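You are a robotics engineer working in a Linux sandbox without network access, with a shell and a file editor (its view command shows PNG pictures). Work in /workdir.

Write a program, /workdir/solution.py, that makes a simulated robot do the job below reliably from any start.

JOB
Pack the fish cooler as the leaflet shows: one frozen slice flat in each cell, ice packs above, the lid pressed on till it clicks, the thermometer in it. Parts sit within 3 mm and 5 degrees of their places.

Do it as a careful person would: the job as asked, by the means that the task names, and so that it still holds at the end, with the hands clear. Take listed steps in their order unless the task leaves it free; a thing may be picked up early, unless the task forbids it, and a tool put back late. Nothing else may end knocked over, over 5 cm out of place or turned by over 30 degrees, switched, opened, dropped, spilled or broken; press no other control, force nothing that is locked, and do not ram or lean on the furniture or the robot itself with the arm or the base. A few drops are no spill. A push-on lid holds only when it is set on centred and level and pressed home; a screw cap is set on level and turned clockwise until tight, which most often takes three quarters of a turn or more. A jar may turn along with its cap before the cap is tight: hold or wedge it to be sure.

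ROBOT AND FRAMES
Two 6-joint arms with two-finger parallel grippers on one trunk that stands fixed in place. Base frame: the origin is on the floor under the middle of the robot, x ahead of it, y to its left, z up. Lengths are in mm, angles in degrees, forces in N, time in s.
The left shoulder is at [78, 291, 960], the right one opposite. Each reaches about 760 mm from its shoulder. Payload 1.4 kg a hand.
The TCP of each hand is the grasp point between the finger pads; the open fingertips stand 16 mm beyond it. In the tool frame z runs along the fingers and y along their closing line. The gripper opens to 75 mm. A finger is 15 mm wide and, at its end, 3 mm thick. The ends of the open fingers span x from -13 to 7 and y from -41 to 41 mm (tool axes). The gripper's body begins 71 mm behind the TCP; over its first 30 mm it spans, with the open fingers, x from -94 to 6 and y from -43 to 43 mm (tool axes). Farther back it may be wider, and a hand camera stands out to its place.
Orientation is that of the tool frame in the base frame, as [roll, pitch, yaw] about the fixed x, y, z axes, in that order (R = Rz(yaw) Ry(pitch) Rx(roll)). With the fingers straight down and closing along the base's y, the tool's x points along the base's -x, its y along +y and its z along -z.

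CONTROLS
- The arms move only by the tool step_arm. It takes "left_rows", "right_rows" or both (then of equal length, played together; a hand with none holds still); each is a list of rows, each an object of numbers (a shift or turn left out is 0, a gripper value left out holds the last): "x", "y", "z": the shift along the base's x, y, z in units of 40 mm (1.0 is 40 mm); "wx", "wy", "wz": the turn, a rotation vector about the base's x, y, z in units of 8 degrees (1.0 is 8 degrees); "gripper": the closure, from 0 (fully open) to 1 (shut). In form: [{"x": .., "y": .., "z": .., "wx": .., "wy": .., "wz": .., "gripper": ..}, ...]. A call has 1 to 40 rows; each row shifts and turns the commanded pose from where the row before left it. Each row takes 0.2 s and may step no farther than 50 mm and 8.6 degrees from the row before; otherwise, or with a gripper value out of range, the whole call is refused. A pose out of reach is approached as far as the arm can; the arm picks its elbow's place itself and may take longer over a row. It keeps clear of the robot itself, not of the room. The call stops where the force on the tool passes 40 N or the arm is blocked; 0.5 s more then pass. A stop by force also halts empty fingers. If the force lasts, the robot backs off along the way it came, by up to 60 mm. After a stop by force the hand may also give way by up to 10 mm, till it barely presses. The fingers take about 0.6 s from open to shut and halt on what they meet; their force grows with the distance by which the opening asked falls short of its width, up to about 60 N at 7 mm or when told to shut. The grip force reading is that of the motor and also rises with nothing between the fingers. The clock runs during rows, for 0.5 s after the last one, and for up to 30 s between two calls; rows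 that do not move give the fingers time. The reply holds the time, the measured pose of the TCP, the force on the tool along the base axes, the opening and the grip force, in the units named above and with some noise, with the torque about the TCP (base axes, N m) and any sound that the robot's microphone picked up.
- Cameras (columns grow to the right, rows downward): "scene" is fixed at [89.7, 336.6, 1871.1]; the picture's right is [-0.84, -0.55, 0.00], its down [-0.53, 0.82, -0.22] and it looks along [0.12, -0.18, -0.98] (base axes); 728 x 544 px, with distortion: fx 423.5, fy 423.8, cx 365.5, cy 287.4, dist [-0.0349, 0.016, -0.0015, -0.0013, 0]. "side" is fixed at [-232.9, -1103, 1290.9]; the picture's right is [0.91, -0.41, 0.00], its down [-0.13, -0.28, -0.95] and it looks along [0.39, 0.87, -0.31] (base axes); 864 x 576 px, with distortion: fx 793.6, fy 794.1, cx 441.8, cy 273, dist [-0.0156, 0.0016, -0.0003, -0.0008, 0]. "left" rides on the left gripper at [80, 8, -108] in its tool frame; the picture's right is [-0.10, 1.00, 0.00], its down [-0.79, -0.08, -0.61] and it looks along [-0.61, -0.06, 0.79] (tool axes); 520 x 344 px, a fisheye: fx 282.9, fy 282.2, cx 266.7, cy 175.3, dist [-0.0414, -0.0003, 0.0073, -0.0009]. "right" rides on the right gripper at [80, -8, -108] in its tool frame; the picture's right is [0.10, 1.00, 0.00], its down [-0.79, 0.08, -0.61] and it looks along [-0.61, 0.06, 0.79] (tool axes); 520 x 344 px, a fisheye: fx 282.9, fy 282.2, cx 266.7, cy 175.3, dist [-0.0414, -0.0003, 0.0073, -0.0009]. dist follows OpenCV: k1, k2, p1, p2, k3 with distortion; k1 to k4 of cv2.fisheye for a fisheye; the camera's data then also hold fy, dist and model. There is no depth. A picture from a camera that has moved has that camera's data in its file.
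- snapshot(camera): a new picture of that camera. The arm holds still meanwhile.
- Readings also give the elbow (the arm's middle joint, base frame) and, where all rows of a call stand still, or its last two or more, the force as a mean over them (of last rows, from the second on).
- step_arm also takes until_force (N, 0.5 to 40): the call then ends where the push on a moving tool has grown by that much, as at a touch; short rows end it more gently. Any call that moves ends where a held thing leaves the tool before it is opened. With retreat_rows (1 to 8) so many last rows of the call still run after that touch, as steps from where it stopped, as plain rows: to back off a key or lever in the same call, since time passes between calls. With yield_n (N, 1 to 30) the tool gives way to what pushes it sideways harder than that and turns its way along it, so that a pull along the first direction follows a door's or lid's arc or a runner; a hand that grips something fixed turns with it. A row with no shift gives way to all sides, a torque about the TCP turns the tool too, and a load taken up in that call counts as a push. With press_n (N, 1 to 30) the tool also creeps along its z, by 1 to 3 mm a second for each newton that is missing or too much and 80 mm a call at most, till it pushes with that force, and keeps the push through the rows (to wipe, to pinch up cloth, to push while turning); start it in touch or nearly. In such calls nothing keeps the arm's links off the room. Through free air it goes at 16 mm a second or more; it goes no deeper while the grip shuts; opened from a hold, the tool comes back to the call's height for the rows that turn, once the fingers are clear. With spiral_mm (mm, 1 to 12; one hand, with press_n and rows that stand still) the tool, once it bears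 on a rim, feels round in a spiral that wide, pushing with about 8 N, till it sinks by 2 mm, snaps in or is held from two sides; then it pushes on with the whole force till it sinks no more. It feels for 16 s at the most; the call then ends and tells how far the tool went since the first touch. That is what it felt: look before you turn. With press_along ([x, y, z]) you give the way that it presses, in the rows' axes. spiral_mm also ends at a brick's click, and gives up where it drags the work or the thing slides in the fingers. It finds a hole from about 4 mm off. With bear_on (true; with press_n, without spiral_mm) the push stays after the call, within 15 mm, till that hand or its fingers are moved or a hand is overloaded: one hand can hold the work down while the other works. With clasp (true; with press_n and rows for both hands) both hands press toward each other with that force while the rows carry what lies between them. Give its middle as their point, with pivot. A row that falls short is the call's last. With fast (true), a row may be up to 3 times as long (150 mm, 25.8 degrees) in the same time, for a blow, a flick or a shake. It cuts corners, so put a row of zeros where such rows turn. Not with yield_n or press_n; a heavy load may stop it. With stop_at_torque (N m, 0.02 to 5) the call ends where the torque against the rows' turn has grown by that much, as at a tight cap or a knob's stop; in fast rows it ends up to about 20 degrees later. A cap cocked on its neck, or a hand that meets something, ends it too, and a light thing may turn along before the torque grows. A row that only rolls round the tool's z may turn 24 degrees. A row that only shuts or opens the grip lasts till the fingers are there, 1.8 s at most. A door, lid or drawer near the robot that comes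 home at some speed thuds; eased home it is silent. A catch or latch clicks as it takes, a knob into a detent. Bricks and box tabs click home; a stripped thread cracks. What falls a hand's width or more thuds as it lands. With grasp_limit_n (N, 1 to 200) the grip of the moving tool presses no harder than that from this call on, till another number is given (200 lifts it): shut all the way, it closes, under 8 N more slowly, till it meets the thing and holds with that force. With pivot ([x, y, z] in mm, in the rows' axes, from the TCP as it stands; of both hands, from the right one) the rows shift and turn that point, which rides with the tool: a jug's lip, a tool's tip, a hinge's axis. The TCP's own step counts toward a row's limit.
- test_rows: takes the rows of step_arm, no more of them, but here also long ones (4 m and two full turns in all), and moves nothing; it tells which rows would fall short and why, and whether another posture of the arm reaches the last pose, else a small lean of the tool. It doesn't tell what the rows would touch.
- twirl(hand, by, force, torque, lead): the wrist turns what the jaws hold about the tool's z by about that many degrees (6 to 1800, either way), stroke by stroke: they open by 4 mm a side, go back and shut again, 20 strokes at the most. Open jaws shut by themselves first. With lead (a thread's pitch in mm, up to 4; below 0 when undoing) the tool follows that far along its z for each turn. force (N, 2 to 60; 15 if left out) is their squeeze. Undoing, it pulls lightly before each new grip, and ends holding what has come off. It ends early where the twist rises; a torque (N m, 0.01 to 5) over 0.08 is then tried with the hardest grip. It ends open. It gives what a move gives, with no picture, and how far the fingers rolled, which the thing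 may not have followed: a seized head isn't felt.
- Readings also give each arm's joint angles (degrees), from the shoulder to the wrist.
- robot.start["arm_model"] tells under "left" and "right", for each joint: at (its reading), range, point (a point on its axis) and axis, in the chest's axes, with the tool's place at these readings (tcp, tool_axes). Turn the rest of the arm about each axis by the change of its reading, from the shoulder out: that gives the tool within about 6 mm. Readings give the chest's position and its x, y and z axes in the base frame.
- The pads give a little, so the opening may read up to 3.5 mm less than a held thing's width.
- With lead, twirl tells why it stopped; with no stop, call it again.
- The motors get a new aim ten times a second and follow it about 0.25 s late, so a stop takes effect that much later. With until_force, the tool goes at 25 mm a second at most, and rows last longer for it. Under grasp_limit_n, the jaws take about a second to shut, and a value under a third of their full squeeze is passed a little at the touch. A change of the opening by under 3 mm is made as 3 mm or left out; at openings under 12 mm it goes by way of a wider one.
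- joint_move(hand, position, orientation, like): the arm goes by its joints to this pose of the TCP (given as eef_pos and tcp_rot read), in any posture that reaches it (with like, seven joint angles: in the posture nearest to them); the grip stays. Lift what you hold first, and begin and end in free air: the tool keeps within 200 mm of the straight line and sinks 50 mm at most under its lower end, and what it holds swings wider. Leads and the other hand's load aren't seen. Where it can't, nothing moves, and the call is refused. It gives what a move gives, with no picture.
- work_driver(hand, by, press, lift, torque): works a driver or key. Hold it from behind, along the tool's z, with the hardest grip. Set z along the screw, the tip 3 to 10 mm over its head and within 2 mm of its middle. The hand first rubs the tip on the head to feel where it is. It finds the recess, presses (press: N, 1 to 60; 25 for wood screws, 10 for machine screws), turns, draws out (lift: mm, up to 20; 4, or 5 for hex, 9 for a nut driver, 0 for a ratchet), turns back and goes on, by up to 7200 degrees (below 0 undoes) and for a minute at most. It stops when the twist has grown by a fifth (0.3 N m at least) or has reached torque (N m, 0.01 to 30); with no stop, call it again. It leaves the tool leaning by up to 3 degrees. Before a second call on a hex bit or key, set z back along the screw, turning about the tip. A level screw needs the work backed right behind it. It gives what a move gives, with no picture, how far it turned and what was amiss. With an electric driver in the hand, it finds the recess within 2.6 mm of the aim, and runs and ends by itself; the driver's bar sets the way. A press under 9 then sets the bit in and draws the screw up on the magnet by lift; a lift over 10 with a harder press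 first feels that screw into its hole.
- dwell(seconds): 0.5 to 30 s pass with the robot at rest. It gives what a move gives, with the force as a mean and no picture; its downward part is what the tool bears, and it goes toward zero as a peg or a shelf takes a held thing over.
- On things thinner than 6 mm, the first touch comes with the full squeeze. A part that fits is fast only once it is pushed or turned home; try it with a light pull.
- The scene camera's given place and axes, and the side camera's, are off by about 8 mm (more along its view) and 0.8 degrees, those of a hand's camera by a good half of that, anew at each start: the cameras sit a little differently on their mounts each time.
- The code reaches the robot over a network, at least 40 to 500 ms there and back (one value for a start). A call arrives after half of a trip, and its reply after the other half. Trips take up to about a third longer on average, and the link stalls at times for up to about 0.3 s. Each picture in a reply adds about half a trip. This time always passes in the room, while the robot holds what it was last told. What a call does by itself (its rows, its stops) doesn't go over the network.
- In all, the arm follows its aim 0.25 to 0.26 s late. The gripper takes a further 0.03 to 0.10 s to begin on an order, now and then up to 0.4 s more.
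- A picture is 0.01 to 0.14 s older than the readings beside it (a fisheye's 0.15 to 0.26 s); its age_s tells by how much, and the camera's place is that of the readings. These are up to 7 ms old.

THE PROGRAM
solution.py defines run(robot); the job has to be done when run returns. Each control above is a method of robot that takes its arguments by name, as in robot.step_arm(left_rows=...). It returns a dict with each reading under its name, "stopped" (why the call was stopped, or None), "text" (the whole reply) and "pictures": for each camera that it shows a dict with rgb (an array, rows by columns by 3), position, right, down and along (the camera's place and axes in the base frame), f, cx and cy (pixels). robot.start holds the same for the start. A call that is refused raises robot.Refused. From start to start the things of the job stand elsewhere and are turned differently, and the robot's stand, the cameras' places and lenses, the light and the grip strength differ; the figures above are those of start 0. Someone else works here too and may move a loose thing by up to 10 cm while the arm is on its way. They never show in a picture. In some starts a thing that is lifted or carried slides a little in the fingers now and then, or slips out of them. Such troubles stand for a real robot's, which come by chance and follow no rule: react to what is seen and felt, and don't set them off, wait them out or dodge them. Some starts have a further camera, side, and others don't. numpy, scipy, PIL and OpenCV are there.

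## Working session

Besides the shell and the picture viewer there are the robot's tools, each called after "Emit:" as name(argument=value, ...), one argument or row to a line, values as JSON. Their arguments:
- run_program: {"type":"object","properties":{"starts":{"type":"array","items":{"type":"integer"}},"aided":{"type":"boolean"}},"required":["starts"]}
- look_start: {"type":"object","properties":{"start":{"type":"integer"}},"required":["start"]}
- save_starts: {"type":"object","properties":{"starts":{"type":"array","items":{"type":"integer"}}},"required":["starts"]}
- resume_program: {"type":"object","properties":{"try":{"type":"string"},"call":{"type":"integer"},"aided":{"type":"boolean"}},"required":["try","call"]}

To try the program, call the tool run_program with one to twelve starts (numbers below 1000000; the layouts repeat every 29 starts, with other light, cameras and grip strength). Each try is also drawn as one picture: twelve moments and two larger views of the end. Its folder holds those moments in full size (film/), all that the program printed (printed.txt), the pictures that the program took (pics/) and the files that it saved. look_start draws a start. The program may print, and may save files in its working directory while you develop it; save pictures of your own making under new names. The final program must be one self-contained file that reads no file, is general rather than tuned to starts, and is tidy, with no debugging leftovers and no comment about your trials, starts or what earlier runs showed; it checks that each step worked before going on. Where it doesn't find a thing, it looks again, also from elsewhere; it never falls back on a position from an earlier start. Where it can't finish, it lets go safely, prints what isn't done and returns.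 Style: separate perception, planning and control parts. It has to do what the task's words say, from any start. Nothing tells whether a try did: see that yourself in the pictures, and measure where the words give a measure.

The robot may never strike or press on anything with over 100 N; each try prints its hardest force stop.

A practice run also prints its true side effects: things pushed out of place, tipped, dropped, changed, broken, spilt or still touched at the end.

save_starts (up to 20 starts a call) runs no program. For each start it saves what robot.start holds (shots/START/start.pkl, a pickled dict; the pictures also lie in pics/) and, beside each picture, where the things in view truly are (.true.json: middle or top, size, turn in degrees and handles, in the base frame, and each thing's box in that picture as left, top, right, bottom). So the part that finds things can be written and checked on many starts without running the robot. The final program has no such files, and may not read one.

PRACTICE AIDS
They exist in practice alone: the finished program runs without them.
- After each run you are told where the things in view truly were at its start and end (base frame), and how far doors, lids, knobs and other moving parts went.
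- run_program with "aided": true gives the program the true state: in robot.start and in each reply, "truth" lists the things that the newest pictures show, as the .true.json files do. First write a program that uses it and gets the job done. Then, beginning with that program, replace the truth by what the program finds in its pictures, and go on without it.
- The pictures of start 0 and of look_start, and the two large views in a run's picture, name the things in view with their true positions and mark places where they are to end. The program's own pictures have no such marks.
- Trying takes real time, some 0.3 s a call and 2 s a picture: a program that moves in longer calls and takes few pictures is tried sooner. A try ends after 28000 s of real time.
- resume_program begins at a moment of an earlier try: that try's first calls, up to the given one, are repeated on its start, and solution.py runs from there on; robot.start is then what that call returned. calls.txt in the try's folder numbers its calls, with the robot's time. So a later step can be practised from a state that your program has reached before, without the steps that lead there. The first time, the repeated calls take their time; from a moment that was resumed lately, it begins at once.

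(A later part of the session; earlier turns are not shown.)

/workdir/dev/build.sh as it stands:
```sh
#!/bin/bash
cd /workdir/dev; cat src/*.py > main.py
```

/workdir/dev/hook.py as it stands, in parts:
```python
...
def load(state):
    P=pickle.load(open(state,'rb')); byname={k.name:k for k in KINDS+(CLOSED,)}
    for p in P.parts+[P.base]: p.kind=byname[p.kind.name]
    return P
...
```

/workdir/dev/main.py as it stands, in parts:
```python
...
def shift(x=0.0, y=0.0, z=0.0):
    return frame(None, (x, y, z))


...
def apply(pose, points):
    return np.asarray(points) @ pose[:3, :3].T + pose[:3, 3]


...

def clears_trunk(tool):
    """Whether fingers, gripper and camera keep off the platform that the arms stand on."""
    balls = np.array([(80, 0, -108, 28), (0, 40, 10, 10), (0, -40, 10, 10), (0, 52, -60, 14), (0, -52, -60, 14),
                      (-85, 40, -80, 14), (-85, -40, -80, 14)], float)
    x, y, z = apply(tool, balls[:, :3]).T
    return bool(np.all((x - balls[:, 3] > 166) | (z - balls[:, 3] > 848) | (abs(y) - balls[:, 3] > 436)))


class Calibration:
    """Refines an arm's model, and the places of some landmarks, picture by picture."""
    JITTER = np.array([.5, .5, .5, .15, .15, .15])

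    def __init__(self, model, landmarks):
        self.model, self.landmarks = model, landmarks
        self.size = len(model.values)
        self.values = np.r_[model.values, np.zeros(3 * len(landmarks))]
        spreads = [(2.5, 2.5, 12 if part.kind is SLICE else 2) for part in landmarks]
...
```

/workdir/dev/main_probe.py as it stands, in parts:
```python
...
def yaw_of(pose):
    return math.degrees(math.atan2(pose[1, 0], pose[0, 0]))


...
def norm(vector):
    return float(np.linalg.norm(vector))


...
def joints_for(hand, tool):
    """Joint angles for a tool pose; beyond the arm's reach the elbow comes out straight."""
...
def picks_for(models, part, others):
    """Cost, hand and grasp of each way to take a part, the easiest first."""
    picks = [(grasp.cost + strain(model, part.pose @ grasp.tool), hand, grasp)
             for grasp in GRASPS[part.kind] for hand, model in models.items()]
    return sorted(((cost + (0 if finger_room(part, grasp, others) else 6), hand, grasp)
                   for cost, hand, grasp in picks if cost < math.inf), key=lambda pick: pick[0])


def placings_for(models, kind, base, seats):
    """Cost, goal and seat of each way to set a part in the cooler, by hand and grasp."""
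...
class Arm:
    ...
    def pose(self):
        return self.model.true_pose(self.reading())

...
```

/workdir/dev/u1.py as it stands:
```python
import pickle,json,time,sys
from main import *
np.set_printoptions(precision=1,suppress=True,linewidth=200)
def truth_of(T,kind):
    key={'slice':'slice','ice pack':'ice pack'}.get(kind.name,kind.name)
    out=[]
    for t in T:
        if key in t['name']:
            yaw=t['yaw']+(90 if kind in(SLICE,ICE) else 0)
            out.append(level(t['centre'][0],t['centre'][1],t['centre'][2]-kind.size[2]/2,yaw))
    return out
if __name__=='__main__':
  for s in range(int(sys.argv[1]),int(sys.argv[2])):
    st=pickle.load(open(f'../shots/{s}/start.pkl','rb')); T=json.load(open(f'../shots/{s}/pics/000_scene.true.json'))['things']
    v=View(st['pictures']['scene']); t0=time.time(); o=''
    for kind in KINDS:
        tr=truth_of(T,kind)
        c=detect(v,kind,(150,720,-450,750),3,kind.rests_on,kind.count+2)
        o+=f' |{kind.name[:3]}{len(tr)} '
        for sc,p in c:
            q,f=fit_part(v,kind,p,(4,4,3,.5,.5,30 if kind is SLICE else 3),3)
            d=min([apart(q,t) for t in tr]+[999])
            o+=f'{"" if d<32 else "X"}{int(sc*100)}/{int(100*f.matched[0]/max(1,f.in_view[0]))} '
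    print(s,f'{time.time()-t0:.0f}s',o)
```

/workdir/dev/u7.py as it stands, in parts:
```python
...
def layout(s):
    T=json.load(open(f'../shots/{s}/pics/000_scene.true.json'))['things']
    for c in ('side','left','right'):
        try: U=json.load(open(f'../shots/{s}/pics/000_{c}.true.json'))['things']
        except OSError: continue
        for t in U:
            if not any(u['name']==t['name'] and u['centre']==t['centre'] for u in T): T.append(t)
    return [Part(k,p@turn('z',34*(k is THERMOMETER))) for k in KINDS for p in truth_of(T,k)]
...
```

```bash
cd /workdir/dev; python3 - <<'E'
p='src/c_kin.py'; s=open(p).read()
a=s.index('def clears_trunk'); b=s.index('class Calibration')
s=s[:a]+'''# Balls (middle and radius, in the tool frame) that hold the camera, the fingers and the gripper's body.
HAND_BALLS = np.array([(80, 0, -108, 32), (-60, 0, -80, 72)] + [
    (x, side * y, z, radius) for side in (-1, 1)
    for x, y, z, radius in ((0, 40, 16, 14), (0, 50, -55, 18), (-20, 30, -40, 37), (-30, 60, -125, 34))], float)


def clears_trunk(tool):
    """Whether the hand keeps off the platform that the arms stand on, and its camera off their shoulders."""
    x, y, z = apply(tool, HAND_BALLS[:, :3]).T
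    beyond = np.maximum([x - 162, abs(y) - 425, z - 847], 0)
    return bool(np.all((beyond ** 2).sum(0) > HAND_BALLS[:, 3] ** 2)) and math.hypot(x[0] - 60, abs(y[0]) - 300) > 100


'''+s[b:]
open(p,'w').write(s)
E
./build.sh; cat > x3.py <<'E'
import pickle,re
from main import *
np.set_printoptions(precision=0,suppress=True,linewidth=200)
D=pickle.load(open('trunk.pkl','rb')); E=[]
for h,a,b,ws in D:
    x=b[0,3]+80
    while x>100 and clears_trunk(shift(x-b[0,3])@b): x-=1
    E.append((x-a[0,3],h,b))
E.sort(key=lambda e:e[0]); print(np.percentile([e[0] for e in E],[0,2,5,25,50,75,95,100]))
for e in E[:12]+E[-8:]: print(round(e[0]),e[1],e[2][:3,3],apply(e[2],(80,0,-108)))
E
python3 x3.py; cat u7.py
```

```text
[-96. -80. -10.  -1.   3.   8.  42.  73.]
-96 left [202. 452. 836.] [234. 353. 921.]
-95 left [188. 288. 885.] [206. 399. 958.]
-91 right [183.  26. 877.] [ 94. -47. 945.]
-89 left [182. 247. 875.] [ 99. 149. 914.]
-88 left [180.  74. 875.] [ 82. 158. 910.]
-87 left [180. 243. 892.] [170. 148. 987.]
-81 right [ 174. -343.  885.] [ 162. -404. 1004.]
-81 left [174. 254. 894.] [ 155.  185. 1008.]
-80 left [172. 411. 873.] [ 62. 482. 901.]
-69 left [161. 232. 879.] [ 50. 194. 945.]
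-65 left [174. 241. 885.] [204. 350. 956.]
-57 left [187. 266. 892.] [176. 375. 970.]
73 left [185. -54. 851.] [ 58. -14. 874.]
73 left [186.  77. 782.] [ 91. 100. 875.]
73 right [209.  34. 815.] [ 95. -16. 867.]
73 left [192.  50. 781.] [ 96.  27. 872.]
73 left [196. 419. 801.] [ 82. 440. 868.]
73 left [184. 445. 769.] [ 77. 444. 850.]
73 left [192. 360. 776.] [ 97. 390. 866.]
73 right [207. -57. 837.] [ 99.  15. 870.]
from u1 import *
from multiprocessing import Pool
models={h:ArmModel(h,np.eye(4)) for h in SIDES}
for m in models.values(): m.adopt(m.values*0)
def layout(s):
    T=json.load(open(f'../shots/{s}/pics/000_scene.true.json'))['things']
    for c in ('side','left','right'):
        try: U=json.load(open(f'../shots/{s}/pics/000_{c}.true.json'))['things']
        except OSError: continue
        for t in U:
            if not any(u['name']==t['name'] and u['centre']==t['centre'] for u in T): T.append(t)
    return [Part(k,p@turn('z',34*(k is THERMOMETER))) for k in KINDS for p in truth_of(T,k)]
def one(s):
    parts=layout(s); B=parts.pop(0); t0=time.time()
    ground=cv2.convexHull(np.vstack([apply(p.pose,p.kind.corners()[:4])[:,:2] for p in parts if p.kind in(SLICE,ICE)]).astype(np.float32))[:,0]
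    m=cooler_move(models['left'],B,parts); base=B.pose if m is None else m.goal; o=''
    for st in STEPS:
        seats=dict(enumerate(st.seats)); o+=' |'; kind=st.kind
        while seats and any(p.kind is kind for p in parts):
            m=next_move(models,[p for p in parts if p.kind is kind],parts,placings_for(models,kind,base,seats),ground)
            if m is None: o+=' FAIL'; break
            o+=f' {m.hand[0]}{m.grasp.tilt}'+('>' if m.seat is None else '')+('!' if m.cost>5 else '')
            if m.seat is None: m.part.pose=m.goal
            else: parts.remove(m.part); del seats[m.seat]
    return f'{s} {time.time()-t0:.0f}s {B.pose[:2,3]} {base[0,3]-B.pose[0,3]:.0f} {o}'
if __name__=='__main__':
    print('\n'.join(Pool(2).map(one,range(29),1)))
```

```bash
cd /workdir/dev; python3 - <<'E'
p='src/c_kin.py'; s=open(p).read()
a=s.index('# Balls (middle'); b=s.index('class Calibration')
s=s[:a]+'''# Balls (middle and radius, in the tool frame) that hold the camera, the gripper's body and the fingers.
HAND_BALLS = np.array([(80, 0, -112, 30), (-60, 0, -80, 70)] + [
    (x, side * y, z, radius) for side in (-1, 1)
    for x, y, z, radius in ((0, 40, 16, 17), (0, 50, -55, 18), (-20, 30, -40, 38), (-30, 60, -125, 34))], float)


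def clears_trunk(tool):
    """Whether the hand keeps off the shoulders and off the platform that they stand on."""
    x, y, z = apply(tool, HAND_BALLS[:, :3]).T
    platform = np.linalg.norm(np.maximum([x - 165, abs(y) - 425, z - 850], 0), axis=0)
    return bool(np.all(np.minimum(platform, np.hypot(x - 60, abs(y) - 300) - 72) > HAND_BALLS[:, 3]))


'''+s[b:]
open(p,'w').write(s)
E
./build.sh; python3 x3.py; time python3 u7.py
```

```text
[-94.  -3.  -1.   4.   8.  14.  42.  73.]
-94 left [202. 452. 836.] [234. 353. 921.]
-8 left [230. 206. 820.] [110. 210. 880.]
-5 left [235. 188. 814.] [248. 253. 931.]
-5 left [262. 143. 805.] [291. 198. 925.]
-4 left [191.  68. 839.] [ 90. 115. 916.]
-4 right [221. 117. 766.] [306.  14. 786.]
-4 right [ 222. -475.  794.] [ 224. -345.  827.]
-3 right [205. -50. 829.] [118.  20. 903.]
-3 right [ 250. -101.  775.] [ 280. -181.  878.]
-3 left [205. -32. 834.] [ 122. -113.  903.]
-3 right [ 225. -383.  795.] [ 276. -271.  849.]
-2 left [279. 185. 804.] [191.  89. 837.]
73 left [186.  77. 782.] [ 91. 100. 875.]
73 right [209.  34. 815.] [ 95. -16. 867.]
73 left [192.  50. 781.] [ 96.  27. 872.]
73 left [163. 370. 858.] [ 58. 367. 941.]
73 left [196. 419. 801.] [ 82. 440. 868.]
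73 left [184. 445. 769.] [ 77. 444. 850.]
73 left [192. 360. 776.] [ 97. 390. 866.]
73 right [207. -57. 837.] [ 99.  15. 870.]
0 2s [415. 180.] 0  | l0 | l0 l0 | l10 l20 l0 r20 l0 r4> l15 | l15 l38 r30 | l8 | l8
1 1s [406. 290.] 0  | l0 | l0 l0 | l10 l10 l10 l10 l0 l0 | l15 l15 l38 | l8 | l8
2 3s [488. 119.] 0  | l0 | l8 l8 | l24 l10 r20 r28 r10> l10 r10> l15 | l38 r30 r38 | l8 | l8
3 6s [525. 175.] 0  | l0 | l8 l8 | l10 l20 l28 r10> l10 r10> l20 r10> l20 | r30> l15 r22> l15 r15> l15 | l15 | l8
4 6s [441. 169.] 0  | l0 | l0 l0 | l10 l24 l0 r20 r0> l10 r0> l10 | l22 r30 r15> l15 | l8 | l8
5 6s [595. 130.] -80  | l0 | l8 l8 | l24 r28 r10> l20 r10> l20 r10> l20 r10> l24 | r38 r30> l30 r30> l30 | l22 | l8
6 7s [580. 126.] -60  | l8 | l8 l16 | l20 r28 r10> l20 r10> l20 r10> l20 r10> l28 | r38 r30> l30 r30> l30 | l22 | l16
7 3s [466. 123.] 0  | l0 | l0 l8 | l10 l20 l24 r15 r28 r10> l20 | r22 r38 r15> l15 | l8 | l8
8 4s [476. 219.] 0  | l0 | l0 l8 | l10 l10 l10 l15 l20 r10> l10 | l22 l38 r15> l15 | l8 | l8
9 4s [435. 272.] 0  | l0 | l0 l0 | l10 l10 l20 l0 l0 r0> l10 | l15 l22 r15> l15 | l8 | l8
10 2s [415. 180.] 0  | l0 | l0 l0 | l10 l15 l0 l0 r20 r0> l10 | l15 l38 r30 | l8 | l8
11 6s [470. 226.] 0  | l0 | l0 l0 | l10 l10 l10 l15 r10> l15 r10> l10 | l22 l38 r15> l15 | l8 | l8
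12 6s [456. 222.] 0  | l0 | l0 l0 | l10 l10 l10 l20 r10> l10 r10> l10 | l30 r15> l15 r15> l15 | l8 | l8
13 3s [476.  66.] 0  | l0 | l8 l8 | l15 l28 r20 r24 r10 r10> l20 | r15 r30 r15> l30 | l8 | l8
14 3s [458. 107.] 0  | l0 | l0 l8 | l10 l15 r24 r28 r15 r10> l10 | r22 r38 r15> l15 | l8 | l8
15 2s [407. 136.] 0  | l0 | l0 l0 | l10 l4 r20 r24 r4 r4> l10 | l30 r15 r30 | l8 | l8
16 4s [455. 325.] 0  | l0 | l0 l0 | l10 l10 l10 l10 l10 l28 | l15 l30 r15> l15 | l15 | l8
17 4s [533. 287.] 0  | l0 | l8 l8 | l10 l10 l10 l15 l20 r10> l20 | l30 l38 r22> l15 | l22 | l8
18 6s [565. 230.] -20  | l0 | l8 l8 | l10 l15 l15 r10> l20 r10> l20 r10> l24 | l38>! l15 r38> l15 r30> l15 | l30 | l16
19 2s [419. 277.] 0  | l0 | l0 l0 | l10 l10 l20 l0 l0 l4 | l15 l22 r15> l15 | l8 | l8
20 6s [442. 167.] 0  | l0 | l0 l0 | l10 l28 l0 r20 r0> l10 r0> l10 | l22 r30 r15> l15 | l8 | l8
21 5s [569. 308.] -20  | l8 | l8 l16 | l10 l10 l10 l20 l24 r10> l20 | l38 r38>! l15 r30> l15 | l36 | l16
22 6s [518. 204.] 0  | l0 | l8 l8 | l10 l10 l15 l28 r10> l15 r10> l20 | l38 r22> l15 r15> l15 | l22 | l8
23 1s [408. 129.] 0  | l0 | l0 l0 | l15 l20 l0 r20 r28 r0 | l38 r15 r38 | l8 | l8
24 3s [523. 185.] -60  | l0 | l0 l0 | l10 l10 l15 l28 l28 r28 | l38 r38 r15> l15 | l15 | l8
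25 2s [435. 126.] 0  | l0 | l0 l0 | l10 l0 r10 r24 r28 r0> l10 | l38 r15 r38 | l8 | l8
26 4s [576.  71.] -100  | l0 | l8 l8 | r10 r20 r24 r10> l28 r10> l28 r10> l28 | r22 r30 r30>! l38 | l22 | l8
27 6s [504. 230.] 0  | l0 | l8 l8 | l10 l10 l10 l28 r10> l10 r10> l15 | l30 r22> l15 r15> l15 | l22 | l8
28 3s [372. 135.] 0  | l0 | l0 l0 | l4 l0 r4 r0> l10 r4> r15 FAIL | l22 r15 r30 | l8 | l0
real	0m59.592s
user	1m57.554s
sys	0m0.060s
```

```bash
cd /workdir/dev; cat > x4.py <<'E'
from u7 import *
for s in (28,13):
    parts=layout(s); B=parts.pop(0); print(s,B.pose[:3,3],yaw_of(B.pose))
    for p in parts:
        if p.kind in (SLICE,ICE,CROSS,LONG,THERMOMETER):
            pk=picks_for(models,p,parts)
            print(p.kind.name,p.pose[:2,3],round(yaw_of(p.pose)),[(round(c,1),h[0],g.tilt,g.width,round(joints_for(h,p.pose@g.tool)[5])) for c,h,g in pk][:7])
    for i,seat in enumerate(STEPS[2].seats):
        print(i,(B.pose@seat)[:2,3],[(h[0],g.tilt,round(min(w[0] for w in ws),1),round(joints_for(h,B.pose@ws[0][1]@g.tool)[5])) for (h,g),ws in placings_for(models,SLICE,B.pose,{i:seat}).items() if g in GRASPS[SLICE][:8]])
E
python3 x4.py
```

```text
28 [372. 135. 740.] -86.0
long divider [273. 463.] -90 [(0.0, 'l', 0, 3, -54), (1.0, 'l', 8, 3, -59), (2.0, 'l', 16, 3, -64)]
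cross divider [233. 508.] -90 [(0.5, 'l', 0, 3, -36), (0.5, 'l', 8, 3, -39), (1.5, 'l', 16, 3, -42), (2.5, 'l', 24, 3, -45)]
cross divider [193. 508.] -90 [(0.5, 'l', 0, 3, -29), (0.5, 'l', 8, 3, -32), (1.5, 'l', 16, 3, -35)]
ice pack [407. -99.] 3 [(0.1, 'r', 15, 56, 27), (0.8, 'r', 22, 56, 27), (np.float64(0.8), 'l', 22, 56, -52), (1.0, 'r', 8, 56, 26), (1.8, 'l', 30, 56, -53), (1.8, 'r', 30, 56, 28), (2.0, 'r', 0, 56, 25)]
ice pack [ 411. -191.] 3 [(0.1, 'r', 15, 56, 14), (0.8, 'r', 22, 56, 14), (1.0, 'r', 8, 56, 14), (1.8, 'r', 30, 56, 15), (2.0, 'r', 0, 56, 13), (2.8, 'r', 38, 56, 14), (4.8, 'r', 30, 56, 16)]
ice pack [ 416. -283.] 3 [(0.1, 'r', 15, 56, 0), (0.8, 'r', 22, 56, 0), (1.0, 'r', 8, 56, 0), (1.8, 'r', 30, 56, 0), (2.0, 'r', 0, 56, 0), (2.8, 'r', 38, 56, 0), (4.8, 'r', 30, 56, 0)]
slice [ 194. -109.] 11 [(1.5, 'l', 0, 50, -77), (1.5, 'r', 0, 50, 37), (2.5, 'l', -8, 50, -74), (2.5, 'r', -8, 50, 34)]
slice [ 198. -201.] -3 [(1.5, 'r', 0, 50, 31), (2.5, 'r', -8, 50, 27)]
slice [ 211. -276.] -77 []
slice [ 277. -105.] -6 [(1.0, 'r', 4, 50, 43), (np.float64(1.4), 'l', 4, 50, -53), (1.5, 'r', 0, 50, 42), (2.5, 'r', -8, 50, 39), (np.float64(3.2), 'l', 0, 50, -51), (5.0, 'r', 12, 62, -41), (5.0, 'l', 12, 62, 33)]
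slice [ 281. -197.] 8 [(1.0, 'r', 4, 50, 15), (1.5, 'r', 0, 50, 14), (2.5, 'r', -8, 50, 13), (5.0, 'r', 12, 62, -71), (6.5, 'r', 0, 62, -63), (6.5, 'r', 24, 62, -80), (6.5, 'r', 0, 62, 96)]
slice [ 286. -289.] 179 [(1.0, 'r', 4, 50, 3), (1.5, 'r', 0, 50, 3), (2.5, 'r', -8, 50, 3), (5.0, 'r', 12, 62, -84), (6.5, 'r', 0, 62, -75), (6.5, 'r', 24, 62, -95), (7.5, 'r', -8, 62, -69)]
thermometer [213. 373.] -56 [(0.8, 'l', 0, 36, 45), (0.8, 'l', 0, 36, 20)]
0 [329.1 208.9] [('l', -8, 0.0, -18), ('l', 0, 0.0, -20), ('l', 4, 0.0, -20), ('l', 10, 0.0, -21), ('l', 15, 0.0, -22), ('l', 20, 0.0, -23), ('l', 24, 0.0, -24), ('l', 28, 0.0, -24)]
1 [404.2 214.1] [('l', 10, 0.0, -17), ('l', 15, 0.0, -18), ('l', 20, 0.0, -18), ('l', 24, 0.0, -18), ('l', 28, 0.0, -18)]
2 [334.5 132.4] [('l', -8, 0.0, -29), ('l', 0, 0.0, -31), ('l', 4, 0.0, -32), ('l', 10, 0.0, -34), ('l', 15, 0.0, -35), ('r', 15, np.float64(1.4), 53), ('l', 20, 0.0, -36), ('r', 20, 0.0, 54), ('l', 24, 0.0, -37), ('r', 24, 0.0, 54), ('l', 28, 0.0, -37), ('r', 28, 0.0, 55)]
3 [409.5 137.6] [('l', 10, 0.0, -28), ('l', 15, 0.0, -28), ('l', 20, 0.0, -29), ('l', 24, 0.0, -29), ('l', 28, 0.0, -29)]
4 [339.8  55.9] [('l', -8, 0.0, -38), ('l', 0, 0.0, -41), ('r', 0, np.float64(1.5), 44), ('l', 4, 0.0, -42), ('r', 4, np.float64(0.0), 45), ('l', 10, 0.0, -43), ('r', 10, 0.0, 46), ('l', 15, 0.0, -44), ('r', 15, 0.0, 47), ('l', 20, 0.0, -46), ('r', 20, 0.0, 48), ('l', 24, 0.0, -46), ('r', 24, 0.0, 48), ('l', 28, 0.0, -47), ('r', 28, 0.0, 49)]
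5 [414.9  61.1] [('l', 10, 0.0, -36), ('l', 15, 0.0, -37), ('r', 15, 0.0, 41), ('l', 20, 0.0, -38), ('r', 20, 0.0, 41), ('l', 24, 0.0, -38), ('r', 24, 0.0, 41), ('l', 28, 0.0, -39), ('r', 28, 0.0, 42)]
13 [476.  66. 740.] -94.0
long divider [361. 411.] -91 [(0.0, 'l', 0, 3, -71), (1.0, 'l', 8, 3, -75), (2.0, 'l', 16, 3, -79)]
cross divider [322. 457.] -91 [(0.5, 'l', 0, 3, -54), (0.5, 'l', 8, 3, -58), (1.5, 'l', 16, 3, -61), (2.5, 'l', 24, 3, -65)]
cross divider [282. 458.] -91 [(0.5, 'l', 0, 3, -49), (0.5, 'l', 8, 3, -53), (1.5, 'l', 16, 3, -57), (2.5, 'l', 24, 3, -61)]
ice pack [ 524. -147.] -2 [(0.1, 'r', 15, 56, 20), (0.8, 'r', 22, 56, 20), (1.8, 'r', 30, 56, 20), (np.float64(1.8), 'r', 8, 56, 19), (2.8, 'r', 38, 56, 19), (4.8, 'r', 30, 56, 21), (5.8, 'r', 38, 56, 21)]
ice pack [ 520. -239.] -2 [(0.1, 'r', 15, 56, 9), (0.8, 'r', 22, 56, 9), (1.0, 'r', 8, 56, 9), (1.8, 'r', 30, 56, 9), (2.8, 'r', 38, 56, 9), (4.8, 'r', 30, 56, 10), (5.8, 'r', 38, 56, 10)]
ice pack [ 517. -330.] -2 [(0.1, 'r', 15, 56, -2), (0.8, 'r', 22, 56, -2), (1.0, 'r', 8, 56, -2), (1.8, 'r', 30, 56, -2), (2.8, 'r', 38, 56, -2), (4.8, 'r', 30, 56, -2), (5.8, 'r', 38, 56, -2)]
slice [ 311. -139.] 6 [(0.2, 'r', 10, 50, 25), (0.4, 'r', 15, 50, 26), (1.0, 'r', 4, 50, 24), (1.5, 'r', 0, 50, 23), (np.float64(1.9), 'l', 15, 50, -66), (2.5, 'r', -8, 50, 21), (np.float64(4.0), 'l', 0, 50, 109)]
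slice [ 307. -231.] -8 [(0.2, 'r', 10, 50, 22), (0.4, 'r', 15, 50, 23), (1.0, 'r', 4, 50, 21), (1.5, 'r', 0, 50, 20), (2.5, 'r', -8, 50, 18), (5.0, 'r', 12, 62, -65), (6.5, 'r', 0, 62, -58)]
slice [ 304. -323.] 1 [(0.2, 'r', 10, 50, -6), (0.4, 'r', 15, 50, -6), (1.0, 'r', 4, 50, -6), (1.5, 'r', 0, 50, -5), (2.5, 'r', -8, 50, -5), (5.0, 'r', 12, 62, -95), (5.0, 'r', 12, 62, 82)]
slice [ 393. -142.] -11 [(0.2, 'r', 10, 50, 35), (0.4, 'r', 15, 50, 36), (1.0, 'r', 4, 50, 34), (1.0, 'r', 20, 50, 37), (1.5, 'r', 0, 50, 33), (1.5, 'r', 24, 50, 37), (2.0, 'l', 28, 50, -42)]
slice [ 381. -245.] 81 [(0.2, 'r', 10, 50, -69), (0.4, 'r', 15, 50, -71), (1.0, 'r', 4, 50, -66), (1.0, 'r', 20, 50, -74), (1.5, 'r', 0, 50, -64), (1.5, 'r', 24, 50, -76), (np.float64(2.0), 'r', 0, 50, 101)]
slice [ 387. -325.] 174 [(0.2, 'r', 10, 50, 2), (0.4, 'r', 15, 50, 2), (1.0, 'r', 4, 50, 1), (1.0, 'r', 20, 50, 2), (1.5, 'r', 0, 50, 1), (1.5, 'r', 24, 50, 2), (2.0, 'r', 28, 50, 2)]
thermometer [299. 322.] -57 [(0.2, 'l', 8, 36, 92), (0.2, 'l', 8, 36, 62), (0.2, 'l', 8, 36, 33), (0.2, 'l', 8, 36, 6), (0.2, 'l', 8, 36, -22), (0.2, 'l', 8, 36, -50), (0.2, 'l', 8, 36, -79)]
0 [443.8 145.1] [('l', 0, 0.0, -16), ('l', 4, 0.0, -17), ('l', 10, 0.0, -17), ('l', 15, 0.0, -18), ('l', 20, 0.0, -18), ('l', 24, 0.0, -18), ('l', 28, 0.0, -18)]
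1 [518.9 139.9] [('l', 10, 0.0, -15), ('l', 15, 0.0, -15), ('l', 20, 0.0, -15), ('l', 24, 0.0, -15), ('l', 28, 0.0, -15)]
2 [438.5  68.6] [('l', 0, np.float64(1.5), -25), ('l', 4, 0.0, -26), ('l', 10, 0.0, -26), ('l', 15, 0.0, -27), ('l', 20, 0.0, -27), ('r', 20, np.float64(1.2), 48), ('l', 24, 0.0, -27), ('r', 24, 0.0, 48), ('l', 28, 0.0, -27), ('r', 28, 0.0, 49)]
3 [513.5  63.4] [('l', 15, 0.0, -23), ('l', 20, 0.0, -23), ('l', 24, 0.0, -23), ('l', 28, 0.0, -23)]
4 [433.1  -7.9] [('r', 4, np.float64(1.8), 39), ('l', 10, 0.0, -34), ('r', 10, 0.0, 41), ('l', 15, 0.0, -35), ('r', 15, 0.0, 41), ('l', 20, 0.0, -35), ('r', 20, 0.0, 42), ('l', 24, 0.0, -35), ('r', 24, 0.0, 42), ('l', 28, 0.0, -35), ('r', 28, 0.0, 42)]
5 [508.2 -13.1] [('r', 20, np.float64(0.4), 36), ('l', 24, 0.0, -30), ('r', 24, 0.0, 36), ('l', 28, 0.0, -30), ('r', 28, 0.0, 36)]
```

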